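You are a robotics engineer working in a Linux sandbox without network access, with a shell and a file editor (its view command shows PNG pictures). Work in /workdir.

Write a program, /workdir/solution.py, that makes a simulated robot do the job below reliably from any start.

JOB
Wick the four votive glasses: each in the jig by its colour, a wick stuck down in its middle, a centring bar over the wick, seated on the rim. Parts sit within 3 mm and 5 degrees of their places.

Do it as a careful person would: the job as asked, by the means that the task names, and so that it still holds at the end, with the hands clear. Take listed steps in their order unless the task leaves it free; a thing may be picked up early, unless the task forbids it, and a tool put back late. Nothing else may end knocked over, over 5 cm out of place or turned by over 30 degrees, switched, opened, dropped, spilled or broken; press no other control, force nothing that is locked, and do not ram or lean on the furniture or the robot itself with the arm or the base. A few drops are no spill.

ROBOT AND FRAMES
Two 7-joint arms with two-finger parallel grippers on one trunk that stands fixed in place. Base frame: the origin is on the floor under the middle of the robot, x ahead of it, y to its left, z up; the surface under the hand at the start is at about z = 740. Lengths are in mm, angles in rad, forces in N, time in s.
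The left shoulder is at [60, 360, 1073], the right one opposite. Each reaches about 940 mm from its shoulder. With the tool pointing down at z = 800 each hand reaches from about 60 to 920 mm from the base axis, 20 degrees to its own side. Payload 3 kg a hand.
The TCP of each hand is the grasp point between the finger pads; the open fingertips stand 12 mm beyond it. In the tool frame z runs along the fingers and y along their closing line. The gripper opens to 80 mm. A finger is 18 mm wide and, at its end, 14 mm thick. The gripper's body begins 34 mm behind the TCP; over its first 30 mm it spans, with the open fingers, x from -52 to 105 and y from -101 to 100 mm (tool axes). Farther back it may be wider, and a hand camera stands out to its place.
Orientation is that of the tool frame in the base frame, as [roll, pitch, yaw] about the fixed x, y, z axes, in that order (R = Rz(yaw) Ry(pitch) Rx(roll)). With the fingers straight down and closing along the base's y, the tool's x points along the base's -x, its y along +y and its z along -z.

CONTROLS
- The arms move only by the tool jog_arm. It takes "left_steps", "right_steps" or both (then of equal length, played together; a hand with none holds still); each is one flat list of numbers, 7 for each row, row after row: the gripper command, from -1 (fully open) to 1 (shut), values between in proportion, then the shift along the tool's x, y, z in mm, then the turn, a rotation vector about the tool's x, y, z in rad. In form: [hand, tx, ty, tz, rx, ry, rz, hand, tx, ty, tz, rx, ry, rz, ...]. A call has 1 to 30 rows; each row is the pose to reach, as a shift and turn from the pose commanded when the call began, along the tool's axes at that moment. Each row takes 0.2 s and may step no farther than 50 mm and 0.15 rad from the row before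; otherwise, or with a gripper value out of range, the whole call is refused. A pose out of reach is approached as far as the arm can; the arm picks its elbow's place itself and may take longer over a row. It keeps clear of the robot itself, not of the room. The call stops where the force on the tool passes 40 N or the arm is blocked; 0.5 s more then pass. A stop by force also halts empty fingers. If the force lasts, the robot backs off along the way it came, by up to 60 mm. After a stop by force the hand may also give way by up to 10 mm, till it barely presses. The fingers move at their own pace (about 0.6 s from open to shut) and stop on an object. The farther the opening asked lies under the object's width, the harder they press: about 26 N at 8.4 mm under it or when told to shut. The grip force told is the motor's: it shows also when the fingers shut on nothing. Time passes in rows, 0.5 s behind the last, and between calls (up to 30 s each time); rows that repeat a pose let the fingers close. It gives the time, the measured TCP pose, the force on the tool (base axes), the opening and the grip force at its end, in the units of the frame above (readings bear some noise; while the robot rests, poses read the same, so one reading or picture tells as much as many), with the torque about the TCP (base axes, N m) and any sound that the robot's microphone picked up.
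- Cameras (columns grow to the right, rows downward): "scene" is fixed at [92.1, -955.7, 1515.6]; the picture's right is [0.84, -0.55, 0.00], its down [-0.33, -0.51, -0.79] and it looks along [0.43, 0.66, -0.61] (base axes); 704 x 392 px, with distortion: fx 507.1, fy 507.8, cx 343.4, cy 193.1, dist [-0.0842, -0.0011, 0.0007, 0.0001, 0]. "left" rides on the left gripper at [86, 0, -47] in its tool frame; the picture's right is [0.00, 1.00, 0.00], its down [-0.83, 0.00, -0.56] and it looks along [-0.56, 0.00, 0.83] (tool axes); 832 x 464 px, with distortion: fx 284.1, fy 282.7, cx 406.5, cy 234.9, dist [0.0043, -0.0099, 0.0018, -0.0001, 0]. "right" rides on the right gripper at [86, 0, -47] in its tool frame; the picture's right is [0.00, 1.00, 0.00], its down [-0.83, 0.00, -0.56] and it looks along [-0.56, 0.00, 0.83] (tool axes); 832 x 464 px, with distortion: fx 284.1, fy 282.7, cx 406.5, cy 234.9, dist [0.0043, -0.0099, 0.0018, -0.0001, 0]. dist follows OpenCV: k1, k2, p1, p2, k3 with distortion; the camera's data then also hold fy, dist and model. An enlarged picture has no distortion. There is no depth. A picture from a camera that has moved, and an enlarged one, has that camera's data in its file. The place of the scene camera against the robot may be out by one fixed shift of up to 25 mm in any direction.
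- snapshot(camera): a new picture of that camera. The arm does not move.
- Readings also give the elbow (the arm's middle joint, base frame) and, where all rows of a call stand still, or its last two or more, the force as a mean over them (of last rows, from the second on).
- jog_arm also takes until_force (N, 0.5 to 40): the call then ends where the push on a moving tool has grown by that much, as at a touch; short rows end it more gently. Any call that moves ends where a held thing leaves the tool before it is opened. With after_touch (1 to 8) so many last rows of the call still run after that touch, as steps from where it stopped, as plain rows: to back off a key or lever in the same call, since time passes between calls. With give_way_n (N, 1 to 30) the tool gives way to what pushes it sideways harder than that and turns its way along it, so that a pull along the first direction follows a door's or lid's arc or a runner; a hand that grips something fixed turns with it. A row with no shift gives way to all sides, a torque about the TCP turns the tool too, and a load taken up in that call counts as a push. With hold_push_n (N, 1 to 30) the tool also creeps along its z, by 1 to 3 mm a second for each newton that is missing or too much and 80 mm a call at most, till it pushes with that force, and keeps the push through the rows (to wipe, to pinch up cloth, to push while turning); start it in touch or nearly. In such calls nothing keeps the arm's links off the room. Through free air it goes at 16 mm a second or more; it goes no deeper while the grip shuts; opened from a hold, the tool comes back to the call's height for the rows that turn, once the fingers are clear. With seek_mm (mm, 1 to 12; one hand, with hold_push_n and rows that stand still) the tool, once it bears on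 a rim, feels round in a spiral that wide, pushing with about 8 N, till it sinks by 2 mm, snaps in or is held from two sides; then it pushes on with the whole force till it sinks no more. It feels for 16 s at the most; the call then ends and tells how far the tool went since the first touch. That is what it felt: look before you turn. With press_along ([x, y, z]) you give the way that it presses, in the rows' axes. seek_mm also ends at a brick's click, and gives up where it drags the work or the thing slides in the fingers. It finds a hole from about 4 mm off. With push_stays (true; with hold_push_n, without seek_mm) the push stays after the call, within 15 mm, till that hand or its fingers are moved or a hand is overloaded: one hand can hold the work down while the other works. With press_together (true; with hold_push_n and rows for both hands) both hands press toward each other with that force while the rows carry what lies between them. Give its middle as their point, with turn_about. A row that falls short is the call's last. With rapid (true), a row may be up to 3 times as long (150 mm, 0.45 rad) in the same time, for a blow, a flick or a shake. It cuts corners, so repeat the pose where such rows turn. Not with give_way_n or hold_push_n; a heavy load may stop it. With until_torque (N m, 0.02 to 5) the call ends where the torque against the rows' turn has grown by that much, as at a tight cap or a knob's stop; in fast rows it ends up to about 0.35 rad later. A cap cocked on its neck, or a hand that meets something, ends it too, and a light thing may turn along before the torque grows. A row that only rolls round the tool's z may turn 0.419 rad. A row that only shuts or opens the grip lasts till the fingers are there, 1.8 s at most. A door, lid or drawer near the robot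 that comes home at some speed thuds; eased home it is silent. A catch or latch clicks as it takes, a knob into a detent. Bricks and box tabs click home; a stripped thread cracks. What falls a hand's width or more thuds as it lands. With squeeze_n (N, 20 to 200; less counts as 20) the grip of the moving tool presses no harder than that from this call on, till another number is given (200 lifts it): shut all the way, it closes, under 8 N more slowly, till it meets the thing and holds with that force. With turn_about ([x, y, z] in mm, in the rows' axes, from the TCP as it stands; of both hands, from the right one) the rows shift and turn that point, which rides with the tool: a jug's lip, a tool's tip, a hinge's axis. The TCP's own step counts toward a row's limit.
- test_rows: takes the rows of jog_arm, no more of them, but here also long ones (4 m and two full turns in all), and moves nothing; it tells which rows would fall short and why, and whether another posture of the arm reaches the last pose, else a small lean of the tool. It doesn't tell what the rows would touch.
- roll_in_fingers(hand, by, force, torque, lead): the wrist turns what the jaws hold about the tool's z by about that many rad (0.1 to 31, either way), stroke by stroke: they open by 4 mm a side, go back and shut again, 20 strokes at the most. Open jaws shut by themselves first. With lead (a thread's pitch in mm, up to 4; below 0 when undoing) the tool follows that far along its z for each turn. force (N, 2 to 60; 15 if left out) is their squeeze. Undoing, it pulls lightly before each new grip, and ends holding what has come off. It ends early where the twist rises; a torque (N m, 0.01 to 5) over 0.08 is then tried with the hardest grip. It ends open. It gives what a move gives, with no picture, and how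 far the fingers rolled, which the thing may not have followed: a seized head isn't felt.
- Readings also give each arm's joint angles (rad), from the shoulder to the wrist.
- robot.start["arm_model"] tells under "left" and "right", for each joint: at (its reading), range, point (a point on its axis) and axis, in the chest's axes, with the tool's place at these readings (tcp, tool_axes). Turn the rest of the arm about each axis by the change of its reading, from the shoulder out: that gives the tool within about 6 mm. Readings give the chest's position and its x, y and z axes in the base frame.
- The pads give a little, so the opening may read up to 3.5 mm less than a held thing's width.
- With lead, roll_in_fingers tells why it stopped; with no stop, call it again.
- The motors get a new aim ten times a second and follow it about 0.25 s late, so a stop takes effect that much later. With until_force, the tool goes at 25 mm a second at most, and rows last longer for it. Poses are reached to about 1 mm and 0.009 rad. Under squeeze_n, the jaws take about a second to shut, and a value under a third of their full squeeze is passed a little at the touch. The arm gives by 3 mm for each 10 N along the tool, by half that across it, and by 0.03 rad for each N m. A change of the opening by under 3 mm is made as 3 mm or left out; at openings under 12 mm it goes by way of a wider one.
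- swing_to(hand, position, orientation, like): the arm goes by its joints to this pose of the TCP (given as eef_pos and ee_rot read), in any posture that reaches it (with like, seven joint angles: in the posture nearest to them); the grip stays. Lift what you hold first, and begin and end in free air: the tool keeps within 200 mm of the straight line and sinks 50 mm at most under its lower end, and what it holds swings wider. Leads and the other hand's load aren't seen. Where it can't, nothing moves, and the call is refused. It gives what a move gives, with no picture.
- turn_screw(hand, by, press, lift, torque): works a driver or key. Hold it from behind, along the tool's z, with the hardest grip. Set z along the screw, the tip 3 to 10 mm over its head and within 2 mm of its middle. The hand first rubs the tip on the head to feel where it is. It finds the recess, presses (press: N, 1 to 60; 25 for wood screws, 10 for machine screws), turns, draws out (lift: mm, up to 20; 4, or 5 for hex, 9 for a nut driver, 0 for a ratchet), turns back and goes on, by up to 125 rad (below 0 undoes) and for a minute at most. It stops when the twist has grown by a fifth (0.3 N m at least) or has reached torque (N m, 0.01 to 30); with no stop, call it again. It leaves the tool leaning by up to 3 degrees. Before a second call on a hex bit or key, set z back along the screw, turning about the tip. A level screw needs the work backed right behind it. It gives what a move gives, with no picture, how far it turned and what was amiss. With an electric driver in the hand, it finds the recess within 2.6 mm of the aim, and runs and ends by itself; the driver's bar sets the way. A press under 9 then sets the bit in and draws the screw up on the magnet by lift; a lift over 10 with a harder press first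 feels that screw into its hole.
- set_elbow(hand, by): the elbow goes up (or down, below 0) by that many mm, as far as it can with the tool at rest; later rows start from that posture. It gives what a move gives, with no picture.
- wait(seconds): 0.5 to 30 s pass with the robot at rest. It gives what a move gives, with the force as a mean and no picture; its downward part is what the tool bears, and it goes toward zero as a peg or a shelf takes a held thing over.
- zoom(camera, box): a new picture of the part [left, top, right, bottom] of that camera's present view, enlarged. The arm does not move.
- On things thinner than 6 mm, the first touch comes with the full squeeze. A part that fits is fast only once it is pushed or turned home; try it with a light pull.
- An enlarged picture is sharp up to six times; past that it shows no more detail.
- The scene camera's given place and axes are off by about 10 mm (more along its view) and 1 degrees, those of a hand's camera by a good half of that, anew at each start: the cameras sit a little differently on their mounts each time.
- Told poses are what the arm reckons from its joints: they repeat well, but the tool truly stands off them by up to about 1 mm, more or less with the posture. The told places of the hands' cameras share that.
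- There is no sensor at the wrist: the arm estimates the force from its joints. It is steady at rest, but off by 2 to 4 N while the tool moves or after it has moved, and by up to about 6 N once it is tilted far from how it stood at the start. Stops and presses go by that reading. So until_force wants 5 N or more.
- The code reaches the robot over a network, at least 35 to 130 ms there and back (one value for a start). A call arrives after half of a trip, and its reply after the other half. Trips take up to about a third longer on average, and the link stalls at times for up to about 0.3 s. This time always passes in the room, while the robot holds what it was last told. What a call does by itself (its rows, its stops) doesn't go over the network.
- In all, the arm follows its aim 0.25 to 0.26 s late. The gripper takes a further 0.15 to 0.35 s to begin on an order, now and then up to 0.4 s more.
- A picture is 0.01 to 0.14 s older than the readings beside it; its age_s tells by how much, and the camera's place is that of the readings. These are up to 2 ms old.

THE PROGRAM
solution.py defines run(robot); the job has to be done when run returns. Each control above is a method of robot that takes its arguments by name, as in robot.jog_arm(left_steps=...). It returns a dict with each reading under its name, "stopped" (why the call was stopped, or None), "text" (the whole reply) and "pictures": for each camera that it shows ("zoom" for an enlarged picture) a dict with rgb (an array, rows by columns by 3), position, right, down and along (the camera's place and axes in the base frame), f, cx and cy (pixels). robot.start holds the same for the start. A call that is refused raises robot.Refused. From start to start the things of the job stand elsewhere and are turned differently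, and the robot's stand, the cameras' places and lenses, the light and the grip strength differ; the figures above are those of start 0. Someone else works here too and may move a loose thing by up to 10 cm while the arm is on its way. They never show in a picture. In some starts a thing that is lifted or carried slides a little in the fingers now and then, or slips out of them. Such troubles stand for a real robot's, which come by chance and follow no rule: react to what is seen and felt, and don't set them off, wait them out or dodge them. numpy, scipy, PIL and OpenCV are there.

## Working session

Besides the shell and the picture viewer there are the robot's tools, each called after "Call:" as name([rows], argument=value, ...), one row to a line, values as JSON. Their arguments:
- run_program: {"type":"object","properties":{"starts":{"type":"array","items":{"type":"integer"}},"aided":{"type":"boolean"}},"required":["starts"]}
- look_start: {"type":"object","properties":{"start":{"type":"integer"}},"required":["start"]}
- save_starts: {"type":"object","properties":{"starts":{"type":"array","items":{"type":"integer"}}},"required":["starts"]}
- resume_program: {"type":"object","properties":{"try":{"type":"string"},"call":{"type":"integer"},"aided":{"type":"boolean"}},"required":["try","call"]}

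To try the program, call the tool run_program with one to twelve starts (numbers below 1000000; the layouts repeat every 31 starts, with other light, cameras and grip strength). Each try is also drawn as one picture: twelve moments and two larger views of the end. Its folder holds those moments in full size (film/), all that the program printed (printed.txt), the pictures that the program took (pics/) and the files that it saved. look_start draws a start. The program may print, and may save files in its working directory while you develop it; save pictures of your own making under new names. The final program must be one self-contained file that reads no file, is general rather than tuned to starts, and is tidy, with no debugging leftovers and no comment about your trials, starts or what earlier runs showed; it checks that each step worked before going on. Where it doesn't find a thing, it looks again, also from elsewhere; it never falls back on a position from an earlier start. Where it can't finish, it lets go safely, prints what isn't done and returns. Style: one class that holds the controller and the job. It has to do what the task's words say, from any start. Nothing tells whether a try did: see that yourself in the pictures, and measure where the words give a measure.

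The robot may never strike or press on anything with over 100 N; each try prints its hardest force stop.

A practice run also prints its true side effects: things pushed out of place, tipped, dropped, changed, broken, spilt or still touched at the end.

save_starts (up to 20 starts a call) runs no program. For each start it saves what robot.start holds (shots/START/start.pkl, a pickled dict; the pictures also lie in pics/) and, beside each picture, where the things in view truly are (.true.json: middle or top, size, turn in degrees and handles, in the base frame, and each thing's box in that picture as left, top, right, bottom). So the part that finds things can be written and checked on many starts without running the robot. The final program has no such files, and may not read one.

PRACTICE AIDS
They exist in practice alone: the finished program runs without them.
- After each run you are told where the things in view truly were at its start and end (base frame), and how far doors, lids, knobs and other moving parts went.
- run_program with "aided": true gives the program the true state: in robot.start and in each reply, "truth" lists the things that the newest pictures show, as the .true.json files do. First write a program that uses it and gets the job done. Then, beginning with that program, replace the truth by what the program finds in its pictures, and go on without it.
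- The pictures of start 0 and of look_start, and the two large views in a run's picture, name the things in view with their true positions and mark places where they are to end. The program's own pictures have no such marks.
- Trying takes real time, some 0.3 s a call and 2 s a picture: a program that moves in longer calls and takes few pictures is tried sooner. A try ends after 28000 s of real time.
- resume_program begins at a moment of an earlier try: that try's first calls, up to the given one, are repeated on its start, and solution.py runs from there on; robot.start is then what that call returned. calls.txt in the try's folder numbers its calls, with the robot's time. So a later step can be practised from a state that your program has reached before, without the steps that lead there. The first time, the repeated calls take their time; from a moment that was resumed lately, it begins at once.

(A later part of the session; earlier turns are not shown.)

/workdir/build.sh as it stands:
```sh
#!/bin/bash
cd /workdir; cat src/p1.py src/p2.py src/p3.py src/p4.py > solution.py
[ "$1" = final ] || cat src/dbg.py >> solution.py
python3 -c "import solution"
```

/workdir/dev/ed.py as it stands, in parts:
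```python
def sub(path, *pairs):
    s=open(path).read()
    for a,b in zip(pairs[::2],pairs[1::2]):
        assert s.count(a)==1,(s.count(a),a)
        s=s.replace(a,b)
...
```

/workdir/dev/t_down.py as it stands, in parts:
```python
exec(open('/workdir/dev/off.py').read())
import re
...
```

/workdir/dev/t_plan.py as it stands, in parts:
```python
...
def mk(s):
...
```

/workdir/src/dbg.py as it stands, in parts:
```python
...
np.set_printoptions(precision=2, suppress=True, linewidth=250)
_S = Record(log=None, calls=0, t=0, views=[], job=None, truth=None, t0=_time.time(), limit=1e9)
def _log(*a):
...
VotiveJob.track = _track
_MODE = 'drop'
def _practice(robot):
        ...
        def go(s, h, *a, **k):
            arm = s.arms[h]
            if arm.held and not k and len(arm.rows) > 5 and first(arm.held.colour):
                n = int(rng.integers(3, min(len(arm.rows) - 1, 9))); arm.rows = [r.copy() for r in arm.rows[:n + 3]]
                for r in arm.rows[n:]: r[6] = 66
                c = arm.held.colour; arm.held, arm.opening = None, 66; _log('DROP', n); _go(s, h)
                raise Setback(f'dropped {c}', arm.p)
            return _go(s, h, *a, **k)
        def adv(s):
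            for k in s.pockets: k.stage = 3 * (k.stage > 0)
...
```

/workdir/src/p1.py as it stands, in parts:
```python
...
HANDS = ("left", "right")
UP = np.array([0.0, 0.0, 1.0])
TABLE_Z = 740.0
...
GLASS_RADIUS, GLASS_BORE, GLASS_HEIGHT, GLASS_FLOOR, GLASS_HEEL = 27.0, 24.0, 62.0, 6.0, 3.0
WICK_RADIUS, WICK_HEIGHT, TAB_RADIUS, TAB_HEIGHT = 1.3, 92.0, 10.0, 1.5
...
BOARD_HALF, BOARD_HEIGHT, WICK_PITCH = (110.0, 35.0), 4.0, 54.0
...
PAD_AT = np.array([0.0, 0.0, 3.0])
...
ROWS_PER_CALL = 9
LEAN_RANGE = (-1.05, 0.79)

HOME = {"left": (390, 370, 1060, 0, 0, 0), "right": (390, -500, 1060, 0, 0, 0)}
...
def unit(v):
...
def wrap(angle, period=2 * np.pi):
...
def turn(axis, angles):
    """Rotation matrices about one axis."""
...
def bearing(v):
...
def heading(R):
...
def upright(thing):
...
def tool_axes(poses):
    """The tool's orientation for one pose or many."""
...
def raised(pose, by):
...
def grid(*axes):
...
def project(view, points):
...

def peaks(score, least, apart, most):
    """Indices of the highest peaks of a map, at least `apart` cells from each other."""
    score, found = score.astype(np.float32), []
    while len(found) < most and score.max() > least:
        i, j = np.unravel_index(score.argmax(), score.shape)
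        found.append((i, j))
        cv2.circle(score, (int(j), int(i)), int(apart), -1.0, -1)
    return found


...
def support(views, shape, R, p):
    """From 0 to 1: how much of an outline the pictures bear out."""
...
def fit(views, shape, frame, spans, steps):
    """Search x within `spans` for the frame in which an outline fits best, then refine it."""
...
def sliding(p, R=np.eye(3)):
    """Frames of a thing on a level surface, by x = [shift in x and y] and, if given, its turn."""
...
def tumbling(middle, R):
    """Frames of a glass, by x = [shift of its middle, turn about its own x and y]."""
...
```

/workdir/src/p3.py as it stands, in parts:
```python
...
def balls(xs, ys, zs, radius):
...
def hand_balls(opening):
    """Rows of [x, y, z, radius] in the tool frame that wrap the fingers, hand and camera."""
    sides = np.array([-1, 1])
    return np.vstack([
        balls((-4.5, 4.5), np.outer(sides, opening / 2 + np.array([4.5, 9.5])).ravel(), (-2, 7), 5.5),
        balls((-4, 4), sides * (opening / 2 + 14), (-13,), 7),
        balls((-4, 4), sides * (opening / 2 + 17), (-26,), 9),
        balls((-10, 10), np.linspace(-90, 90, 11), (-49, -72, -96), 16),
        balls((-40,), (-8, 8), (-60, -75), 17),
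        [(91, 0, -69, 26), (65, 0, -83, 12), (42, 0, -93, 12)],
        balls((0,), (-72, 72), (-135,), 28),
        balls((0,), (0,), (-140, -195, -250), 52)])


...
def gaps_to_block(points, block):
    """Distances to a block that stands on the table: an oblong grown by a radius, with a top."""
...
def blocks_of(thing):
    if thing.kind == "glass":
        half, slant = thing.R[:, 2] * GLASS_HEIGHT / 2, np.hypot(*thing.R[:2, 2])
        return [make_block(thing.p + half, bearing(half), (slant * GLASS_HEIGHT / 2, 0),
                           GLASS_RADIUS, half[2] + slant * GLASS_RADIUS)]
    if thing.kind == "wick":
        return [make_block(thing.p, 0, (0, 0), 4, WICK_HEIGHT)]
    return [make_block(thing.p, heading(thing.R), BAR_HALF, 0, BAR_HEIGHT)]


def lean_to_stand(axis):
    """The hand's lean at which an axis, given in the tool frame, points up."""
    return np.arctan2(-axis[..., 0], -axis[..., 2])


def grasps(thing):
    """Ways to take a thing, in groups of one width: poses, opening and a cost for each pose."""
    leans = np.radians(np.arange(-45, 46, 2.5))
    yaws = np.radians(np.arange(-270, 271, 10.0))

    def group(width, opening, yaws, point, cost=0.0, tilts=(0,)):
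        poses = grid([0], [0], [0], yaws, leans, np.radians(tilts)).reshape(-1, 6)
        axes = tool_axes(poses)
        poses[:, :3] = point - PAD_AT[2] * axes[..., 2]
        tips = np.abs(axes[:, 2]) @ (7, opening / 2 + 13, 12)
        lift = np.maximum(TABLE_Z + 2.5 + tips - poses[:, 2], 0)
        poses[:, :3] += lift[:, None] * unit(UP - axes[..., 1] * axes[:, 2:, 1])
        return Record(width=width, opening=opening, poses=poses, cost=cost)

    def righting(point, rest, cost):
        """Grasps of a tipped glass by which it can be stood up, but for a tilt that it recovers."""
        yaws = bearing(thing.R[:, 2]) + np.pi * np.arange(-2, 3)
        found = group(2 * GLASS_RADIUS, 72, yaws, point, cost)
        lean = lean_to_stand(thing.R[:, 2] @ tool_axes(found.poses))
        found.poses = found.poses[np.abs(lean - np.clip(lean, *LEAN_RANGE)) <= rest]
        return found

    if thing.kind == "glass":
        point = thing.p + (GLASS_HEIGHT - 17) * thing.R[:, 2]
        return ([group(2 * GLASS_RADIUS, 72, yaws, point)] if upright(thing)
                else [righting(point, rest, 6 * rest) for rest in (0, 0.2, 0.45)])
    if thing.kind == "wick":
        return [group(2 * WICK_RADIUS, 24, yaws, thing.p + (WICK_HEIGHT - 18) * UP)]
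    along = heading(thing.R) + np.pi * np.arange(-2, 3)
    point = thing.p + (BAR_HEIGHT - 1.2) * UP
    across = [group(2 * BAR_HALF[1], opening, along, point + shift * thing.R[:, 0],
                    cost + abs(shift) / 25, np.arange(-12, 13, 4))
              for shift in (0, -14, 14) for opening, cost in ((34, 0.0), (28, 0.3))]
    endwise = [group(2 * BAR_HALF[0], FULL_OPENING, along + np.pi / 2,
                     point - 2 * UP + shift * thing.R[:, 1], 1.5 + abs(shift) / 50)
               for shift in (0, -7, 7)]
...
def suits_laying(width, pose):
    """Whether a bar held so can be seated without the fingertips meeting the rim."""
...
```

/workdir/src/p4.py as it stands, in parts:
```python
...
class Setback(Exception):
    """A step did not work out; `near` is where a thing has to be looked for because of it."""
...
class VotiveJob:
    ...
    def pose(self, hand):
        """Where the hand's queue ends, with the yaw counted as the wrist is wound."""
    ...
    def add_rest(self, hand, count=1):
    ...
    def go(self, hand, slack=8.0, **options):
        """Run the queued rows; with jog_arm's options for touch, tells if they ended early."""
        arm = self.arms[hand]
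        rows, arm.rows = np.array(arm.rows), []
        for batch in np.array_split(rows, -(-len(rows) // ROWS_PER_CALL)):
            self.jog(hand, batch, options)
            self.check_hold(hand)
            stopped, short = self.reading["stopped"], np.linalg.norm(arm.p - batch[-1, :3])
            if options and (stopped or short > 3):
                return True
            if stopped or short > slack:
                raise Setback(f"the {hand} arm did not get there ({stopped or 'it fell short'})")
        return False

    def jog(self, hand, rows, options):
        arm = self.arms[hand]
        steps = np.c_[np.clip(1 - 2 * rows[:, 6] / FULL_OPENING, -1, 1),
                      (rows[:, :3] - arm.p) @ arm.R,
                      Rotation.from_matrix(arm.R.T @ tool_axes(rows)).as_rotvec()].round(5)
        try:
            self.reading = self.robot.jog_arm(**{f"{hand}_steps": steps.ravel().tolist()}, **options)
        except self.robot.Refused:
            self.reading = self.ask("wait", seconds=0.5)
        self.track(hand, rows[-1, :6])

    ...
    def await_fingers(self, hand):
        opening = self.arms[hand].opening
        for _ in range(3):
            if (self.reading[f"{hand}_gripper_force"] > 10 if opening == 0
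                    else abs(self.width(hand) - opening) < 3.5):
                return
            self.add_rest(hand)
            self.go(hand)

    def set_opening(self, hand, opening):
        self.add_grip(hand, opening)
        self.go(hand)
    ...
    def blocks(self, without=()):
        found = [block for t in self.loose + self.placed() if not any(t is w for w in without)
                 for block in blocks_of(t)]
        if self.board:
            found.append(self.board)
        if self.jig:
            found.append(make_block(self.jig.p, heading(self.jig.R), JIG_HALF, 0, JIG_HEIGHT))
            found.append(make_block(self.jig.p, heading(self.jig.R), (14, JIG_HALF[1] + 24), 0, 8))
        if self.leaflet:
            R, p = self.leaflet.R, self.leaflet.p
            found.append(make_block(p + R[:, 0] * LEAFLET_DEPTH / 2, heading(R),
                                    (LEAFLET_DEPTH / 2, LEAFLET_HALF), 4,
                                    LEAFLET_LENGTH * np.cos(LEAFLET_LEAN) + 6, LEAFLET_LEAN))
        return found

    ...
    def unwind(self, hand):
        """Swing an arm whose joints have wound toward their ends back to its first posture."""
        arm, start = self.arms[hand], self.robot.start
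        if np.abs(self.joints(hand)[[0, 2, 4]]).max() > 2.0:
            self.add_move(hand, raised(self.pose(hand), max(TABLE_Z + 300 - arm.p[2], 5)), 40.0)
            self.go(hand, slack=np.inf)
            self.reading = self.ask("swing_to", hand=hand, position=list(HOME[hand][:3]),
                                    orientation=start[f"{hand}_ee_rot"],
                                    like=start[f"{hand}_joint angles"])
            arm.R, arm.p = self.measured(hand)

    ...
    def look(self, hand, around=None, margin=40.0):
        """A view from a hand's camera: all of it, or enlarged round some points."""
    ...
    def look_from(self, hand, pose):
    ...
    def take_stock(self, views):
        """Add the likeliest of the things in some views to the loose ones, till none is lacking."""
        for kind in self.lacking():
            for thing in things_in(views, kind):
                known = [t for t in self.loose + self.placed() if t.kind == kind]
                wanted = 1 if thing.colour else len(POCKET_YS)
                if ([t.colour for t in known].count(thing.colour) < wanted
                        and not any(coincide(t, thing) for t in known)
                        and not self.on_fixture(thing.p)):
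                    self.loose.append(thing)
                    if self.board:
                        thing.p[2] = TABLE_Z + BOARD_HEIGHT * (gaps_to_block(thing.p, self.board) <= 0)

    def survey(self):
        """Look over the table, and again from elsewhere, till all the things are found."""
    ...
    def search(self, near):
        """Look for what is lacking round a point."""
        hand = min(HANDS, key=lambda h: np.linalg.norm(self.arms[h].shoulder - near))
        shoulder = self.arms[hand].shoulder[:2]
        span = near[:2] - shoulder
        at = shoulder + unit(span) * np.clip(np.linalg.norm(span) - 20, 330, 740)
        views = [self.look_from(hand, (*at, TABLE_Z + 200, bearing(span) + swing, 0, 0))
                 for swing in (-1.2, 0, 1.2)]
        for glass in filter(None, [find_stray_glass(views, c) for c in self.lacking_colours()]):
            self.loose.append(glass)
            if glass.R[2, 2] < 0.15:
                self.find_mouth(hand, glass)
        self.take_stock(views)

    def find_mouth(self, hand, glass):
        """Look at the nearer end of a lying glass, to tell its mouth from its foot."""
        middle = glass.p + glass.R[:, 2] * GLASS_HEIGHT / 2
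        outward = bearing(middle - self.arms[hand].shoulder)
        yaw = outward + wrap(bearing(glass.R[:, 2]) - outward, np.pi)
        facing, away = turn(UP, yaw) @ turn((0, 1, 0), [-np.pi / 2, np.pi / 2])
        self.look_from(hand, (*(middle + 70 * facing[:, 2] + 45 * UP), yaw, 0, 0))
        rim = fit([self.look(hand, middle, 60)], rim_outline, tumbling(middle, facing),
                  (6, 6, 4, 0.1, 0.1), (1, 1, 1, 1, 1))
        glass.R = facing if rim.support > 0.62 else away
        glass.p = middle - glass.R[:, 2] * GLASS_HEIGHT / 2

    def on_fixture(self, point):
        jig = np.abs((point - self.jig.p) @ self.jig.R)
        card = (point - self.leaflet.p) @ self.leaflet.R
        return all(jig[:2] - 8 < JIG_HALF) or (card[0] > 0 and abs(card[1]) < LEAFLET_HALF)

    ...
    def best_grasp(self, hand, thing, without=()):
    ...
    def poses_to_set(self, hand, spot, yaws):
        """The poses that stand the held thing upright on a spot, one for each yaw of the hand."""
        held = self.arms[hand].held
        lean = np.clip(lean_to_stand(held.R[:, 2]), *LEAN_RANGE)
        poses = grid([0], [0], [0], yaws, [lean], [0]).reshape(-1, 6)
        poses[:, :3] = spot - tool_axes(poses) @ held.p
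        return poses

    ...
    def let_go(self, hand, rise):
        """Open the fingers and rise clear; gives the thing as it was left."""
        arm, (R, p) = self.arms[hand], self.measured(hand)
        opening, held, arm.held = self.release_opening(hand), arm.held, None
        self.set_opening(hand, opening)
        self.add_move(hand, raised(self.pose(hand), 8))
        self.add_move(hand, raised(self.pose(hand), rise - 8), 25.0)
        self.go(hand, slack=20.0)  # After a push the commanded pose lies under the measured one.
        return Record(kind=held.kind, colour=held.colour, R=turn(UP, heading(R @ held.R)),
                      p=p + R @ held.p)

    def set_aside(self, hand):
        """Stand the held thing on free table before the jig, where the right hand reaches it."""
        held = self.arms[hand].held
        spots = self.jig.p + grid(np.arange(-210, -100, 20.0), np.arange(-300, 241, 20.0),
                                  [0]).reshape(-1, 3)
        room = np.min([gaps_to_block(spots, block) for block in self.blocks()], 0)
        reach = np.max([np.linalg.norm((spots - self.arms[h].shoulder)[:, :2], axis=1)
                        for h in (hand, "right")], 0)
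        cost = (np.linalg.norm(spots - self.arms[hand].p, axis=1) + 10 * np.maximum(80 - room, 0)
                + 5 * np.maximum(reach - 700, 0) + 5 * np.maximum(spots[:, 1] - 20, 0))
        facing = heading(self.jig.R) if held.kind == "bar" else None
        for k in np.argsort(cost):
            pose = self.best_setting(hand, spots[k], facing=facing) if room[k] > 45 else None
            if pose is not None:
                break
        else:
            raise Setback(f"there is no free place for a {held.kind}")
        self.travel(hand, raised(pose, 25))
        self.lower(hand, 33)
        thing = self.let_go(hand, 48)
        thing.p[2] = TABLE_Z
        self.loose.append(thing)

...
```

```bash
cd /workdir; cp -r src /tmp/src_026; cat > /tmp/e.py <<'E'
import sys; sys.path.insert(0,'/workdir/dev')
from ed import sub
s=open('src/p3.py').read()
a=s.index('def lean_to_stand'); b=s.index('    if thing.kind == "wick":\n        return [group')
s=s[:a]+'''def lean_to_stand(axis):
    """The hand's lean at which an axis, given in the tool frame, points up."""
    return np.arctan2(-axis[..., 0], -axis[..., 2])


def way_to_set(axis):
    """The lean for setting down a thing with that axis, the tilt left, and if it will lie."""
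    lean = lean_to_stand(axis)
    lying = np.abs(lean - np.clip(lean, *LEAN_RANGE)) > SAFE_TILT
    lean = lean - lying * np.sign(lean) * np.pi / 2
    within = np.clip(lean, *LEAN_RANGE)
    return Record(lean=within, tilt=np.abs(lean - within), lying=lying)


def grasps(thing):
    """Ways to take a thing, in groups of one width: poses, opening and a cost for each pose."""
    leans = np.radians(np.arange(-45, 46, 2.5))

    def group(width, opening, yaws, point, cost=0.0, tilts=(0,)):
        poses = grid([0], [0], [0], yaws, leans, np.radians(tilts)).reshape(-1, 6)
        axes = tool_axes(poses)
        poses[:, :3] = point - PAD_AT[2] * axes[..., 2]
        tips = np.abs(axes[:, 2]) @ (7, opening / 2 + 13, 12)
        lift = np.maximum(TABLE_Z + 2.5 + tips - poses[:, 2], 0)
        poses[:, :3] += lift[:, None] * unit(UP - axes[..., 1] * axes[:, 2:, 1])
        return Record(width=width, opening=opening, poses=poses, cost=cost)

    def righting(tilt, lying):
        """Grasps by which a tipped glass is stood up, or laid where that can be done next."""
        axis = thing.R[:, 2]
        yaws = ALL_YAWS if axis[2] < -0.9 else bearing(axis) + np.pi * np.arange(-2, 3)
        point = thing.p + axis * (17 if axis[2] < -0.5 else GLASS_HEIGHT - 17)
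        found = group(2 * GLASS_RADIUS, 72, yaws, point, 6 * (tilt + lying))
        way = way_to_set(axis @ tool_axes(found.poses))
        found.poses = found.poses[(way.lying == lying) & (way.tilt <= tilt)]
        return found

    if thing.kind == "glass" and not upright(thing):
        return [righting(tilt, False) for tilt in (0, 0.2, SAFE_TILT)] + [righting(0.1, True)]
    if thing.kind == "glass":
        return [group(2 * GLASS_RADIUS, 72, ALL_YAWS, thing.p + (GLASS_HEIGHT - 17) * UP)]
'''+s[b:]
open('src/p3.py','w').write(s)
sub('src/p3.py','24, yaws, thing.p','24, ALL_YAWS, thing.p')
sub('src/p1.py','LEAN_RANGE = (-1.05, 0.79)\n','''ALL_YAWS = np.radians(np.arange(-270, 271, 10.0))
LEAN_RANGE = (-1.05, 0.79)
SAFE_TILT = 0.45  # A glass that is let go at this tilt falls back on its foot.
''')
s=open('src/p4.py').read()
a=s.index('    def find_mouth'); b=s.index('    def on_fixture')
s=s[:a]+'''    def find_mouth(self, hand, glass):
        """Look at the nearer end of a glass that has fallen, to tell its mouth from its foot."""
        middle = glass.p + glass.R[:, 2] * GLASS_HEIGHT / 2
        span = middle - self.arms[hand].shoulder
        facing, away = sorted([glass.R, glass.R * (-1, 1, -1)], key=lambda R: R[:, 2] @ span)
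        yaw = bearing(span) + wrap(bearing(facing[:, 2]) - bearing(span), np.pi)
        self.look_from(hand, (*(middle + 70 * facing[:, 2] + 45 * UP), yaw, 0, 0))
        rim = fit([self.look(hand, middle, 60)], rim_outline, tumbling(middle, facing),
                  (6, 6, 5, 0.1, 0.1), (1, 1, 1, 1, 1))
        glass.R = facing if rim.support > 0.62 else away
        glass.p = middle - glass.R[:, 2] * GLASS_HEIGHT / 2

'''+s[b:]
open('src/p4.py','w').write(s)
sub('src/p4.py',
'            if glass.R[2, 2] < 0.15:\n','            if glass.R[2, 2] < 0.15 or support(views, rim_outline, glass.R, glass.p) < 0.78:\n',
'max() > 2.0:','max() > 1.8:',
'''        """The poses that stand the held thing upright on a spot, one for each yaw of the hand."""
        held = self.arms[hand].held
        lean = np.clip(lean_to_stand(held.R[:, 2]), *LEAN_RANGE)
        poses = grid([0], [0], [0], yaws, [lean], [0]).reshape(-1, 6)
        poses[:, :3] = spot - tool_axes(poses) @ held.p
''','''        """The poses that set the held thing down on a spot, one for each yaw of the hand."""
        held = self.arms[hand].held
        way = way_to_set(held.R[:, 2])
        poses = grid([0], [0], [0], yaws, [way.lean], [0]).reshape(-1, 6)
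        poses[:, :3] = spot + way.lying * GLASS_RADIUS * UP - tool_axes(poses) @ held.p
''',
'''        yaws = np.radians(np.arange(-270, 271, 10.0))
        if facing is not None:
            level = tool_axes(self.poses_to_set(hand, spot, [0])[0]) @ self.arms[hand].held.R
            yaws = wrap(facing - heading(level), np.pi) + np.pi * np.arange(-1, 2)
''','''        yaws = ALL_YAWS
        if facing is not None:
            level = tool_axes(self.poses_to_set(hand, spot, [0])[0]) @ self.arms[hand].held.R
            yaws = wrap(facing + np.pi / 2 - bearing(level[:, 1]), np.pi) + np.pi * np.arange(-1, 2)
''',
'''        """Stand the held thing on free table before the jig, where the right hand reaches it."""
        held = self.arms[hand].held
''','''        """Put the held thing on free table before the jig, where the right hand reaches it."""
        held = self.arms[hand].held
        lying = way_to_set(held.R[:, 2]).lying
''',
'''        facing = heading(self.jig.R) if held.kind == "bar" else None
''','''        facing = heading(self.jig.R) + lying * np.pi / 2 if lying or held.kind == "bar" else None
''',
'''        thing.p[2] = TABLE_Z
        self.loose.append(thing)
''','''        if lying:
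            raise Setback("a glass could not be stood up at one go", thing.p)
        thing.p[2] = TABLE_Z
        self.loose.append(thing)
''',
'''                self.go(hand)
            if arm.held:
                self.set_aside(hand)
''','''                self.go(hand, slack=20.0)
            if arm.held:
                self.unwind(hand)
                self.set_aside(hand)
''')
sub('src/dbg.py',"_log('DROP', n); _go(s, h)\n","_log('DROP', n)\n                try: _go(s, h)\n                except Setback: pass\n")
E
python3 /tmp/e.py && ./build.sh; cat > dev/t_right.py <<'E'
import sys; sys.path.insert(0,'dev'); __name__='x'
exec(open('dev/t_plan.py').read())
# can a tipped glass be got upright in at most three goes?
rng=np.random.default_rng(0)
for s in range(0,31,2):
    job=mk(s); base=[t for t in job.loose if t.colour!='pink']; o=[]
    for k in range(8):
        while 1:
            job.loose=list(base); m=np.r_[rng.uniform(380,800),job.jig.p[1]+rng.uniform(-150,400),767]
            if min(gaps_to_block(m*(1,1,0)+(0,0,740),b) for b in job.blocks())>42: break
        down=k<3; R=turn(UP,rng.uniform(0,6.3))@turn((0,1,0),np.pi if down else np.pi/2); m[2]+=4*down
        g=Record(kind='glass',colour='pink',R=R,p=m-31*R[:,2]); t='D' if down else 'L'
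        for go in range(3):
            job.loose=base+[g]
            ops=[(gr.cost,h,gr) for h in HANDS if not(h=='right' and g.p[1]>110) and (gr:=job.best_grasp(h,g))]
            if not ops: t+='!'; break
            _,h,gr=min(ops,key=lambda x:x[0]); arm=job.arms[h]; A=tool_axes(gr.pose); arm.p=gr.pose[:3]; job.loose=list(base)
            arm.held=Record(kind='glass',colour='pink',width=54,R=tool_axes((0,0,0,0,lean_to_stand(g.R[:,2]@A),0)).T,p=(g.p-arm.p)@A)
            class Stop(Exception): pass
            def tr(h,pose): raise Stop(pose)
            job.travel=tr
            try: job.set_aside(h)
            except Setback: t+='?'; break
            except Stop as e: pose=raised(e.args[0],-25)
            A=tool_axes(pose); g=Record(kind='glass',colour='pink',R=A@arm.held.R,p=pose[:3]+A@arm.held.p); arm.held=None; t+=h[0]
            if g.R[2,2]>.8: t+='.'; break
        o.append(t)
    print(s,*o)
E
python3 dev/t_right.py
```

```text
0 Dlr. Dlll. Drr. Ll. Ll. Ll. Ll. Lr.
2 Dlr. Dll. Drr. Lll. Ll. Ll. Lr. Lr.
4 Dll. Dll. Drr. Lr. Lll. Ll. Ll. L?
6 Dlr. Dlr. Dlr. L? Ll. Ll. L! Ll.
8 Dll. Drr. Dll. Ll. Ll. Lrr. Lr. Ll.
10 Dll. Dll. Dll. L! Llr. Ll. Ll. Llr.
12 Dlr. Dlr. Drr. Lr. Lr. Ll. Lr. Lr.
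14 Drr. Drr. Drl. Ll. Lr. Ll. Ll. Ll.
16 Drl. Dlrl. Dlrl. Ll. Ll. Ll. Ll. Lr.
18 Drr. Drr. Dlr. Ll. Lr. Ll. Ll. Lr.
20 Dll. Dlr. Dlr. L! Lrl. Ll. Ll. Lrl.
22 Dll. Dll. Dll. L? Lll. Ll. L! Ll.
24 Drr. Dll. Dll. Ll. Ll. L! Lr. Lr.
26 Drl. Dlr. Dlr. Ll. Lr. Ll. Ll. Lrr.
28 Dll. Dll. Dll. Ll. Ll. Llr. Lll. Ll.
30 Drl. Dll. Drr. Lr. Lr. L? Ll. Lr.
```

```bash
cd /workdir; grep -m1 -A3 DROP runs/026_start426/log.txt | cut -c1-150; grep -m2 STRAY runs/026_start426/log.txt | cut -c1-170; grep -m1 -A3 DROP runs/026_start424/log.txt | cut -c1-150; sed -i "s/if arm.held and not k and len(arm.rows) > 5 and first/if robot.start['time_s'] < 1 and arm.held and not k and len(arm.rows) > 5 and first/" src/dbg.py; ./build.sh; sed -n 1,3p runs/026_start426/calls.txt | cut -c1-150; sed -n 64,68p runs/026_start426/calls.txt | cut -c1-100
```

```text
[64 112.9s r177] DROP 5
[65 115.1s r180]   jog right 8  [669.5, -60.8, 839.3] F [0.0, 0.7, -0.9] w 65.8 0.0 q [ 0.04  0.76  0.48  1.66 -0.45  0.83  0.02]
[65 115.1s r180] SETBACK seat_glass dropped pink
[65 115.1s r180] > recover dropped pink
[57 90.7s r153] STRAY blue [51, 54, 57] (array([458.99, 305.99, 770.51]), 'tilt 0') true ([460.0, 306.0, 771.0], 0) cpu 9.8
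[75 129.6s r217] STRAY pink [69, 72, 75] (array([662.83, -57.12, 782.77]), 'tilt 73') true ([663.0, -56.0, 783.0], 108) cpu 10.8
[53 86.1s r134] DROP 7
[54 87.7s r138]   jog left 5  [490.0, 170.8, 859.3] F [-0.4, -0.6, -0.8] w 53.0 25.6 q [ 0.93  0.2  -0.49  2.47  0.16  0.54 -0.46]
[55 89.3s r140]   jog left 5  [570.2, -23.9, 836.9] F [-0.4, -0.6, -0.5] w 66.0 0.0 q [ 0.97  0.64 -0.35  1.82  0.28  0.78 -0.47]
[55 89.3s r140] SETBACK seat_glass dropped blue
1 0.1 s snapshot
2 0.1 s snapshot
3 1.7 s jog_arm
64 112.9 s jog_arm
65 115.1 s jog_arm
66 116.3 s jog_arm
67 118.7 s jog_arm
68 120.9 s jog_arm
```

Call:
resume_program(try="026_start426", call=66, aided=true)

```text
start 426: the program ran to its end; ended at 516 s after 218 calls; force stops 0; side effects: none; picture: runs/027_start426/film.png
truly, at the start (base frame, mm): green votive glass middle [684.0, 254.0, 771.0], turned 45.0 degrees; votive wick middle [629.0, -353.0, 790.0], turned -87.0 degrees; centring bar middle [514.0, -364.0, 748.0], turned -95.0 degrees; pink votive glass middle [519.0, 44.0, 771.0], turned 148.0 degrees; votive wick middle [683.0, -351.0, 790.0], turned -87.0 degrees; centring bar middle [641.0, -536.0, 748.0], turned -112.0 degrees; blue votive glass middle [460.0, 306.0, 771.0], turned -12.0 degrees; votive wick middle [737.0, -348.0, 790.0], turned -87.0 degrees; centring bar middle [718.0, -444.0, 748.0], turned -94.0 degrees; yellow votive glass middle [768.0, 163.0, 771.0], turned -73.0 degrees; votive wick middle [791.0, -346.0, 790.0], turned -87.0 degrees; centring bar middle [791.0, -503.0, 748.0], turned 48.0 degrees; release board middle [709.0, -350.0, 742.0], turned -87.0 degrees
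truly, at the end (base frame, mm): green votive glass middle [671.0, 23.0, 779.0], turned 25.0 degrees; votive wick middle [629.0, -353.0, 790.0], turned -87.0 degrees; centring bar middle [514.0, -364.0, 748.0], turned -95.0 degrees; pink votive glass middle [670.0, -61.0, 779.0], turned 53.0 degrees; votive wick middle [683.0, -351.0, 790.0], turned -87.0 degrees; centring bar middle [641.0, -536.0, 748.0], turned -112.0 degrees; blue votive glass middle [670.0, -146.0, 779.0], turned -61.0 degrees; votive wick middle [737.0, -348.0, 790.0], turned -87.0 degrees; centring bar middle [718.0, -444.0, 748.0], turned -94.0 degrees; yellow votive glass middle [670.0, -229.0, 779.0], turned -123.0 degrees; votive wick middle [791.0, -346.0, 790.0], turned -87.0 degrees; centring bar middle [791.0, -503.0, 748.0], turned 48.0 degrees; release board middle [709.0, -350.0, 742.0], turned -87.0 degrees; leaflet middle [970.0, -21.0, 873.0], turned -91.0 degrees
Trying again: the left arm did not get there (it fell short).
Trying again: a glass is no longer where it was seen.
Trying again: a glass is no longer where it was seen.
Not done: yellow wick stuck down, yellow bar on the rim, blue wick stuck down, blue bar on the rim, pink wick stuck down, pink bar on the rim, green wick stuck down, green bar on the rim.
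```

Call:
resume_program(try="026_start424", call=56, aided=true)

```text
start 424: the program ran to its end; ended at 436 s after 189 calls; force stops 0; side effects: none; picture: runs/028_start424/film.png
truly, at the start (base frame, mm): green votive glass middle [691.0, 216.0, 771.0], turned -8.0 degrees; votive wick middle [675.0, -331.0, 790.0], turned -93.0 degrees; centring bar middle [557.0, -407.0, 748.0], turned 115.0 degrees; pink votive glass middle [573.0, 133.0, 771.0], turned 143.0 degrees; votive wick middle [729.0, -334.0, 790.0], turned -93.0 degrees; centring bar middle [629.0, -593.0, 748.0], turned 13.0 degrees; blue votive glass middle [459.0, 246.0, 771.0], turned 40.0 degrees; votive wick middle [783.0, -338.0, 790.0], turned -93.0 degrees; centring bar middle [805.0, -500.0, 748.0], turned -123.0 degrees; yellow votive glass middle [698.0, 106.0, 771.0], turned 66.0 degrees; votive wick middle [837.0, -341.0, 790.0], turned -93.0 degrees; centring bar middle [727.0, -597.0, 748.0], turned -10.0 degrees
truly, at the end (base frame, mm): green votive glass middle [621.0, 23.0, 779.0], turned -28.0 degrees; votive wick middle [675.0, -331.0, 790.0], turned -93.0 degrees; centring bar middle [557.0, -407.0, 748.0], turned 115.0 degrees; pink votive glass middle [621.0, -61.0, 779.0], turned 131.0 degrees; votive wick middle [729.0, -334.0, 790.0], turned -93.0 degrees; centring bar middle [629.0, -593.0, 748.0], turned 13.0 degrees; blue votive glass middle [621.0, -145.0, 779.0], turned 64.0 degrees; votive wick middle [783.0, -338.0, 790.0], turned -93.0 degrees; centring bar middle [805.0, -500.0, 748.0], turned -123.0 degrees; yellow votive glass middle [621.0, -230.0, 779.0], turned 66.0 degrees; votive wick middle [837.0, -341.0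, 790.0], turned -93.0 degrees; centring bar middle [727.0, -597.0, 748.0], turned -10.0 degrees; release board middle [755.0, -336.0, 742.0], turned -93.0 degrees; leaflet middle [890.0, -61.0, 873.0], turned -89.0 degrees
Trying again: a glass could not be stood up at one go.
Not done: yellow wick stuck down, yellow bar on the rim, blue wick stuck down, blue bar on the rim, pink wick stuck down, pink bar on the rim, green wick stuck down, green bar on the rim.
```

Call:
resume_program(try="026_start425", call=167, aided=true)

```text
start 425: the program ran to its end; ended at 676 s after 193 calls; force stops 0; side effects: none; picture: runs/029_start425/film.png
truly, at the start (base frame, mm): green votive glass middle [789.0, 242.0, 771.0], turned -10.0 degrees; votive wick middle [708.0, -419.0, 790.0], turned -84.0 degrees; centring bar middle [562.0, -411.0, 748.0], turned -173.0 degrees; pink votive glass middle [533.0, 64.0, 771.0], turned -66.0 degrees; votive wick middle [762.0, -413.0, 790.0], turned -84.0 degrees; centring bar middle [507.0, -553.0, 748.0], turned -57.0 degrees; blue votive glass middle [573.0, 154.0, 771.0], turned -29.0 degrees; votive wick middle [816.0, -407.0, 790.0], turned -84.0 degrees; centring bar middle [811.0, -528.0, 748.0], turned -97.0 degrees; yellow votive glass middle [762.0, 36.0, 771.0], turned 161.0 degrees; votive wick middle [869.0, -401.0, 790.0], turned -84.0 degrees; centring bar middle [672.0, -508.0, 748.0], turned -122.0 degrees
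truly, at the end (base frame, mm): green votive glass middle [620.0, -27.0, 779.0], turned -32.0 degrees; votive wick middle [708.0, -419.0, 790.0], turned -84.0 degrees; centring bar middle [562.0, -411.0, 748.0], turned -173.0 degrees; pink votive glass middle [621.0, -111.0, 779.0], turned -83.0 degrees; votive wick middle [762.0, -413.0, 790.0], turned -84.0 degrees; centring bar middle [507.0, -553.0, 748.0], turned -57.0 degrees; blue votive glass middle [619.0, -195.0, 779.0], turned -121.0 degrees; votive wick middle [816.0, -407.0, 790.0], turned -84.0 degrees; centring bar middle [811.0, -528.0, 748.0], turned -97.0 degrees; yellow votive glass middle [621.0, -279.0, 779.0], turned -74.0 degrees; votive wick middle [869.0, -401.0, 790.0], turned -84.0 degrees; centring bar middle [672.0, -508.0, 748.0], turned -122.0 degrees; release board middle [788.0, -410.0, 742.0], turned -84.0 degrees; leaflet middle [943.0, -109.0, 873.0], turned -96.0 degrees
truly, parts that move: top right drawer slides from 0 (shut) to 475 (open) mm: 0 at the start, 0 to 0 on the way, 0 at the end
Trying again: a glass is no longer where it was seen.
solution.py:1611: RuntimeWarning: invalid value encountered in arccos
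  _log(' fit', who, n, 'x', r.x, 'p', r.p, 'tilt %.1f yaw %.1f' % (np.degrees(np.arccos(min(1, r.R[2, 2]))), np.degrees(heading(r.R))), 'sup %.2f' % r.support, _true(views[0], kind, r.R, r.p) if kind in ('glass', 'wick', 'bar') else '')
Trying again: a glass could not be stood up at one go.
Not done: yellow wick stuck down, yellow bar on the rim, blue wick stuck down, blue bar on the rim, pink wick stuck down, pink bar on the rim, green wick stuck down, green bar on the rim.
```

```bash
cd /workdir; grep -E "STRAY|SETBACK|fit find_mouth|fit sight |picked|MSG" runs/027_start426/log.txt | cut -c1-330 | head -24; grep -E "STRAY|SETBACK|fit find_mouth|fit sight |picked|MSG" runs/029_start425/log.txt | cut -c1-200 | head -24
```

```text
[59 210.6s r215] STRAY blue [53, 56, 59] (array([459.54, 306.01, 769.34]), 'tilt 0') true ([460.0, 306.0, 771.0], 0) cpu 9.9
[59 210.6s r225] STRAY pink [53, 56, 59] None true ([663.0, -56.0, 783.0], 108) cpu 10.2
[70 247.8s r266] STRAY pink [64, 67, 70] (array([662.18, -57.41, 783.16]), 'tilt 73') true ([663.0, -56.0, 783.0], 108) cpu 9.6
[75 263.7s r281]  fit find_mouth rim x [ 4.33 -1.84 -4.1   0.02 -0.02] p [691.16 -75.33 769.33] tilt 71.7 yaw 155.5 sup 0.47 ERR [ 3.51 -3.25 -3.94] truetilt 108
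[80 272.3s r291]  fit sight glass x [-1.29  2.02 -0.  ] p [635.84 -39.66 792.47] tilt 107.5 yaw -24.3 sup 0.54 ERR [-2.17  0.53  0.16] truetilt 108
[82 277.0s r297] picked [673.77 -63.65 781.11   2.58   0.66  -0.  ] held [-42.49   0.    18.36] w 53.1
[94 298.8s r324]  fit sight glass x [0.57 1.13] p [532.28 -61.45 740.  ] tilt 0.0 yaw 0.0 sup 0.60 ERR [-0.72  1.55  0.  ] truetilt 0
[96 303.1s r328] picked [532.32 -61.49 787.35  -1.05  -0.    -0.  ] held [-0.04  0.   47.  ] w 53.4
[97 305.1s r331]   jog left 9  [599.6, -59.5, 835.5] F [0.1, -1.4, -1.1] w 53.1 37.9 q [ 2.86 -1.72 -1.51  1.57 -1.72  1.63  0.32] MSG left hand out of reach, approached as far as the arm can: row 6 (row 6: joint 1, 2 at its end (1 is at the shoulder); short by 36.0 mm and 0.052 rad)
[97 305.1s r331] SETBACK seat_glass the left arm did not get there (it fell short)
[99 307.5s r335]   jog left 5  [600.0, -57.8, 955.5] F [-1.1, -2.0, -1.1] w 53.1 37.9 q [ 2.86 -1.31 -1.61  1.55 -1.31  1.54  0.29] MSG left hand out of reach, approached as far as the arm can: row 3 (row 3: joint 1 at its end (1 is at the shoulder); short by 19.0 mm and 0.0 rad)
[108 322.0s r358]  fit sight glass x [ 1.17 -1.24] p [453.46  15.66 740.  ] tilt 0.0 yaw 0.0 sup 0.93 ERR [-0.54  0.66  0.  ] truetilt 0
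[110 326.4s r363] picked [453.34  16.12 788.08  -1.05   0.     0.  ] held [-0.53 -0.   48.1 ] w 53.1
[117 337.7s r384]   jog left 8 {'hold_push_n': 12, 'seek_mm': 3} [668.8, -60.0, 796.5] F [0.8, -2.6, 1.4] w 53.1 37.9 q [ 0.84  0.99 -0.33  1.31  0.35  0.9  -0.45] MSG the left tool went since the first touch: [-1.1, 0.6, -6.6] MSG stopped in row 8 (left hand): it sank and bears again, or is held from two sides; the commanded po
[123 344.6s r394]  fit sight glass x [1.21 0.14] p [460.75 306.15 738.34] tilt 0.0 yaw 0.0 sup 0.83 ERR [ 0.75  0.15 -1.66] truetilt 0
[125 349.1s r398] picked [461.29 305.95 785.86  -0.52  -0.04   0.  ] held [-1.21 -0.   47.35] w 53.6
[136 368.7s r423]  fit sight glass x [-3.55  4.03] p [447.55  20.81 740.  ] tilt 0.0 yaw 0.0 sup 0.09 ERR [-43.45 -41.19   0.  ] truetilt 0
[136 368.7s r423] SETBACK pick a glass is no longer where it was seen
[149 388.2s r454] STRAY blue [143, 146, 149] (array([490.23,  62.22, 769.44]), 'tilt 0') true ([491.0, 62.0, 771.0], 0) cpu 10.6
[153 406.0s r469]  fit sight glass x [0.17 0.89] p [490.39  63.11 738.44] tilt 0.0 yaw 0.0 sup 0.66 ERR [-0.61  1.11 -1.56] truetilt 0
[155 410.4s r473] picked [490.37  62.85 785.86   1.05   0.     0.  ] held [-0.22  0.   47.16] w 52.8
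[168 428.6s r501]  fit sight glass x [0.04 1.39] p [683.02 254.81 740.  ] tilt 0.0 yaw 0.0 sup 0.50 ERR [-0.98  0.81  0.  ] truetilt 0
[168 428.6s r501] SETBACK pick a glass is no longer where it was seen
[180 448.2s r531] STRAY green [174, 177, 180] (array([683.84, 254.21, 770.56]), 'tilt 0') true ([684.0, 254.0, 771.0], 0) cpu 10.2
[58 409.8s r373] STRAY blue [52, 55, 58] None true ([621.0, -196.0, 779.0], 0) cpu 10.1
[58 409.8s r383] STRAY pink [52, 55, 58] (array([ 620.35, -110.31,  778.84]), 'tilt 0') true ([621.0, -111.0, 779.0], 0) cpu 10.5
[58 409.8s r394] STRAY green [52, 55, 58] (array([620.16, -25.16, 778.49]), 'tilt 0') true ([620.0, -27.0, 779.0], 0) cpu 10.7
[68 454.8s r441] STRAY blue [62, 65, 68] (array([ 620.25, -194.62,  779.04]), 'tilt 0') true ([621.0, -196.0, 779.0], 0) cpu 10.7
[86 496.4s r477]  fit sight glass x [ 0.14 -0.41] p [620.3  -25.57 747.49] tilt 0.0 yaw 0.0 sup 0.77 ERR [ 0.3   1.43 -0.51] truetilt 0
[88 500.8s r481] picked [620.57 -25.44 795.6    0.87   0.     0.  ] held [ 0.12 -0.   48.12] w 53.0
[102 522.6s r505]  fit sight glass x [ 0.54 -1.49] p [ 620.89 -111.8   747.84] tilt 0.0 yaw 0.0 sup 0.85 ERR [-0.11 -0.8  -0.16] truetilt 0
[104 526.9s r508] picked [ 620.87 -112.08  796.38   -1.05    0.      0.  ] held [ 0.44  0.   48.76] w 53.8
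[117 546.3s r532]  fit sight glass x [ 0.05 -0.12] p [ 620.31 -194.75  748.04] tilt 0.0 yaw 0.0 sup 0.84 ERR [-0.69  1.25  0.04] truetilt 0
[119 550.6s r536] picked [ 620.28 -195.01  795.78    0.7    -0.      0.  ] held [-0.61  0.   47.76] w 53.4
[129 562.0s r554]  fit sight glass x [ 1.68 -0.06] p [ 810.22 -185.16  740.  ] tilt 0.0 yaw 0.0 sup 0.44 ERR [0.22 0.84 0.  ] truetilt 180
[129 562.0s r554] SETBACK pick a glass is no longer where it was seen
[139 576.2s r578] STRAY yellow [133, 136, 139] (array([ 809.54, -185.72,  767.82]), 'tilt 0') true ([810.0, -186.0, 771.0], 180) cpu 9.8
[143 590.1s r588]  fit find_mouth rim x [ 3.29  0.51 -2.36  0.    0.  ] p [ 812.78 -185.21  734.46] tilt 0.1 yaw 0.0 sup 0.51 ERR [ 2.83  0.78 -5.54] truetilt 180
[145 592.5s r591]  fit sight glass x [0.42 0.29 0.01] p [ 809.96 -185.43  798.82] tilt nan yaw -179.4 sup 0.38 ERR [-0.04  0.57 -3.18] truetilt 180
[147 596.9s r595] picked [ 808.92 -185.89  784.23    0.52    0.44   -0.  ] held [ -7.35   0.   -13.14] w 53.0
[154 607.8s r613] SETBACK set_aside a glass could not be stood up at one go
[165 624.7s r637] STRAY yellow [159, 162, 165] (array([ 473.11, -221.08,  766.68]), 'tilt 89') true ([474.0, -221.0, 767.0], 90) cpu 9.3
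[169 636.8s r647]  fit find_mouth rim x [-0.07  0.23  0.78 -0.    0.01] p [ 473.15 -189.85  767.51] tilt 90.1 yaw 89.2 sup 0.89 ERR [-0.96  0.15  0.46] truetilt 90
[172 640.7s r652]  fit sight glass x [ 0.57  1.07 -0.01] p [ 473.86 -189.01  766.39] tilt 89.5 yaw -90.7 sup 0.83 ERR [-0.63  0.99 -0.32] truetilt 90
[174 645.2s r656] picked [ 473.03 -235.33  769.7     1.55    0.52   -0.  ] held [-38.38  -0.    26.11] w 53.0
[183 660.2s r673]  fit sight glass x [-0.83  0.35] p [ 481.58 -231.09  740.  ] tilt 0.0 yaw 0.0 sup 0.96 ERR [-0.42  0.91  0.  ] truetilt 0
[185 664.6s r677] picked [ 481.29 -230.8   787.85    0.52   -0.      0.  ] held [-0.13 -0.   47.8 ] w 53.2
```

View /workdir/runs/029_start425/film.png

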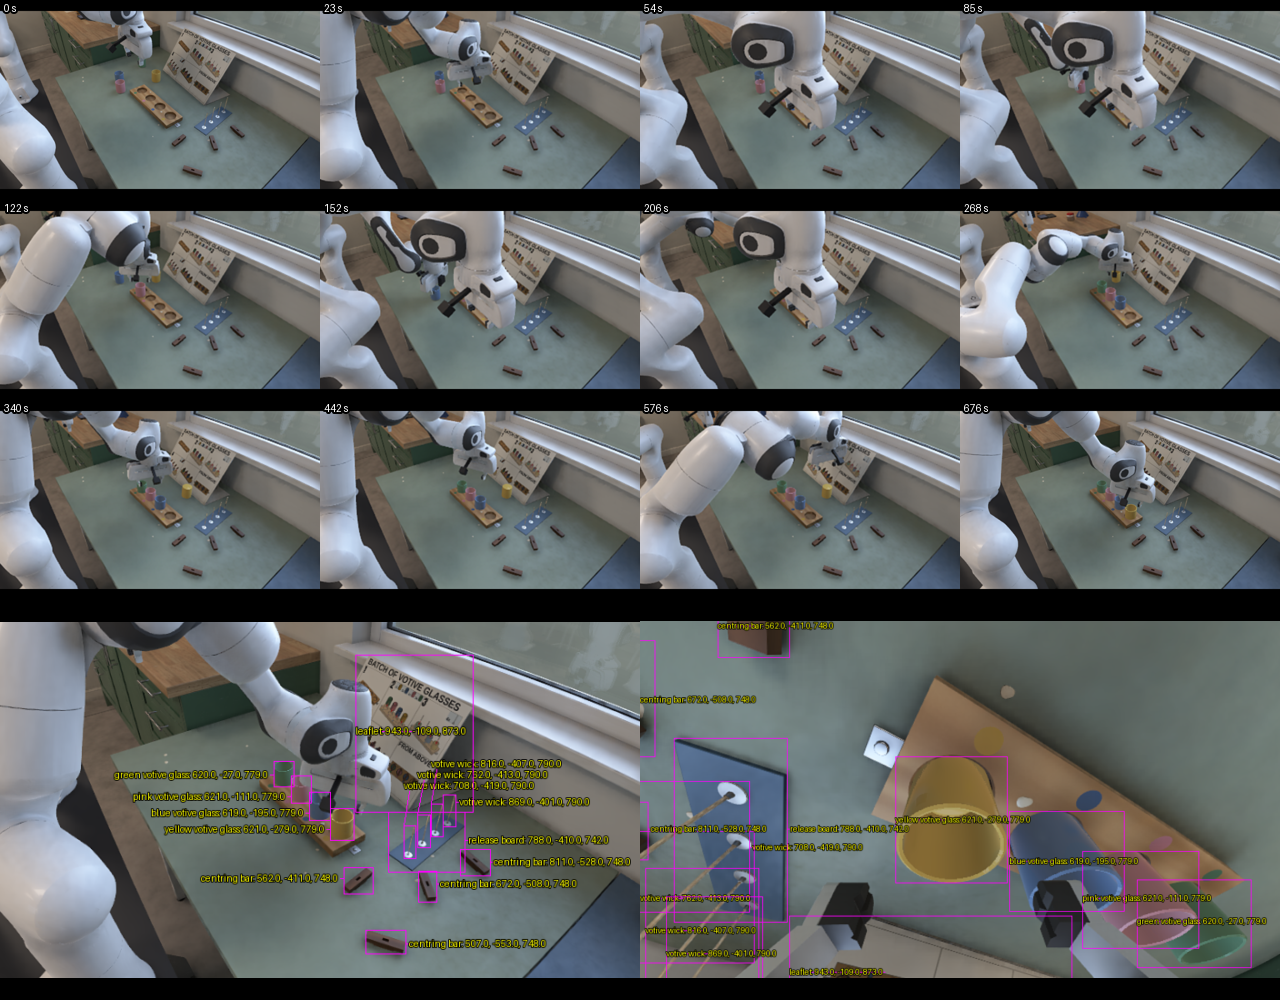

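```bash
cd /workdir; sed -i 's/max() > 1.8:/max() > 1.45:/' src/p4.py; sed -i 's/np.arccos(min(1, r.R\[2, 2\]))/np.arccos(np.clip(r.R[2, 2], -1, 1))/' src/dbg.py; awk 'length>100 {print FILENAME":"FNR": "$0}' src/p?.py; ./build.sh final; python3 - <<'E'
import ast,re,collections
src=open('/workdir/solution.py').read(); t=ast.parse(src)
names=[n.name for n in ast.walk(t) if isinstance(n,(ast.FunctionDef,ast.ClassDef))]+[x.id for n in t.body if isinstance(n,ast.Assign) for tg in n.targets for x in ast.walk(tg) if isinstance(x,ast.Name)]
for n in names:
    if len(re.findall(r'\b'+n+r'\b',src))<2: print('unused',n)
for f in ast.walk(t):
    if isinstance(f,ast.FunctionDef):
        st={x.id for x in ast.walk(f) if isinstance(x,ast.Name) and isinstance(x.ctx,ast.Store)}|{a.arg for a in f.args.args}
        ld={x.id for x in ast.walk(f) if isinstance(x,ast.Name) and isinstance(x.ctx,ast.Load)}
        u=st-ld-{'_'}
        if u: print(f.name,'unused local',u)
        sh=st&{n.name for n in t.body if isinstance(n,ast.FunctionDef)}
        if sh: print(f.name,'shadows',sh)
E
```

```text
src/p2.py:44:     return Record(R=R, p=p + offsets[best].sum(0) / max(len(best), 1), contrast=contrasts[best].sum(),
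src/p3.py:51:         balls((-4.5, 4.5), np.outer(sides, opening / 2 + np.array([4.5, 9.5])).ravel(), (-2, 7), 5.5),
src/p3.py:67:         return np.vstack([balls((-6, 6), (-6, 6), (3,), 4), balls((0,), (0,), range(15, 92, 15), 3)])
src/p4.py:96:             self.reading = self.robot.jog_arm(**{f"{hand}_steps": steps.ravel().tolist()}, **options)
src/p4.py:319:                         thing.p[2] = TABLE_Z + BOARD_HEIGHT * (gaps_to_block(thing.p, self.board) <= 0)
src/p4.py:386:             "wick": (pinched_wick_outline, (1, 2, 0.012, 1), [(0.1, 0.1, 0.4, 2), (0.1, 24, 0.4, 2)]),
src/p4.py:643:         end = fit([view], wick_end_outline, sliding(glass.p + GLASS_FLOOR * UP), (14, 14), (0.5, 0.5))
src/p4.py:652:             if grasp and not suits_laying(grasp.width, grasp.pose) and self.best_grasp("right", bar):
rim_outline unused local {'eye'}
tab_outline unused local {'eye'}
jig_outline unused local {'eye'}
leaflet_outline unused local {'eye'}
peaks shadows {'apart'}
sight unused local {'self'}
sight_held unused local {'self'}
seat_of unused local {'self'}
settle unused local {'self'}
sight_rim unused local {'self'}
```

```bash
cd /workdir; cat > /tmp/e.py <<'E'
import sys; sys.path.insert(0,'/workdir/dev')
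from ed import sub
sub('src/p1.py','''def peaks(score, least, apart, most):
    """Indices of the highest peaks of a map, at least `apart` cells from each other."""''','''def peaks(score, least, spacing, most):
    """Indices of the highest peaks of a map, at least `spacing` cells from each other."""''','int(apart), -1.0','spacing, -1.0')
sub('src/p2.py','''    return Record(R=R, p=p + offsets[best].sum(0) / max(len(best), 1), contrast=contrasts[best].sum(),
                  dots={i: project(view, spots[i]) for i in best})''','''    return Record(R=R, p=p + offsets[best].sum(0) / max(len(best), 1),
                  contrast=contrasts[best].sum(), dots={i: project(view, spots[i]) for i in best})''')
sub('src/p3.py','''    sides = np.array([-1, 1])
    return np.vstack([
        balls((-4.5, 4.5), np.outer(sides, opening / 2 + np.array([4.5, 9.5])).ravel(), (-2, 7), 5.5),
''','''    sides = np.array([-1, 1])
    return np.vstack([
        balls((-4.5, 4.5), sides * (opening / 2 + 4.5), (-2, 7), 5.5),
        balls((-4.5, 4.5), sides * (opening / 2 + 9.5), (-2, 7), 5.5),
''','''        return np.vstack([balls((-6, 6), (-6, 6), (3,), 4), balls((0,), (0,), range(15, 92, 15), 3)])''',
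'''        return np.vstack([balls((-6, 6), (-6, 6), (3,), 4),
                          balls((0,), (0,), np.arange(15, WICK_HEIGHT, 15), 3)])''')
sub('src/p4.py','''                      Rotation.from_matrix(arm.R.T @ tool_axes(rows)).as_rotvec()].round(5)
        try:
            self.reading = self.robot.jog_arm(**{f"{hand}_steps": steps.ravel().tolist()}, **options)
''','''                      Rotation.from_matrix(arm.R.T @ tool_axes(rows)).as_rotvec()]
        arguments = {f"{hand}_steps": steps.round(5).ravel().tolist(), **options}
        try:
            self.reading = self.robot.jog_arm(**arguments)
''',
'''                    if self.board:
                        thing.p[2] = TABLE_Z + BOARD_HEIGHT * (gaps_to_block(thing.p, self.board) <= 0)
''','''                    if self.board:
                        on_board = gaps_to_block(thing.p, self.board) <= 0
                        thing.p[2] = TABLE_Z + BOARD_HEIGHT * on_board
''',
'''            "wick": (pinched_wick_outline, (1, 2, 0.012, 1), [(0.1, 0.1, 0.4, 2), (0.1, 24, 0.4, 2)]),
            "bar": (bar_outline, (1.2, 1.2, 0.04, 2), [(12, 6, 0.25, 0.9), (30, 12, 0.6, 0.9)]),
''','''            "wick": (pinched_wick_outline, (1, 2, 0.012, 1),
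                     [(0.1, 0.1, 0.4, 2), (0.1, 24, 0.4, 2)]),
            "bar": (bar_outline, (1.2, 1.2, 0.04, 2),
                    [(12, 6, 0.25, 0.9), (30, 12, 0.6, 0.9)]),
''',
'''        end = fit([view], wick_end_outline, sliding(glass.p + GLASS_FLOOR * UP), (14, 14), (0.5, 0.5))
''','''        end = fit([view], wick_end_outline, sliding(glass.p + GLASS_FLOOR * UP),
                  (14, 14), (0.5, 0.5))
''',
'''            if grasp and not suits_laying(grasp.width, grasp.pose) and self.best_grasp("right", bar):
''','''            awkward = grasp and not suits_laying(grasp.width, grasp.pose)
            if awkward and self.best_grasp("right", bar):
''',
'''        rows, arm.rows = np.array(arm.rows), []
''','''        if not arm.rows:
            self.add_rest(hand)
        rows, arm.rows = np.array(arm.rows), []
''')
sub('src/dbg.py',"_MODE = 'drop'","_MODE = 'dry'","limit=1e9","limit=17000")
E
python3 /tmp/e.py && ./build.sh
```

```text
(no output)
```

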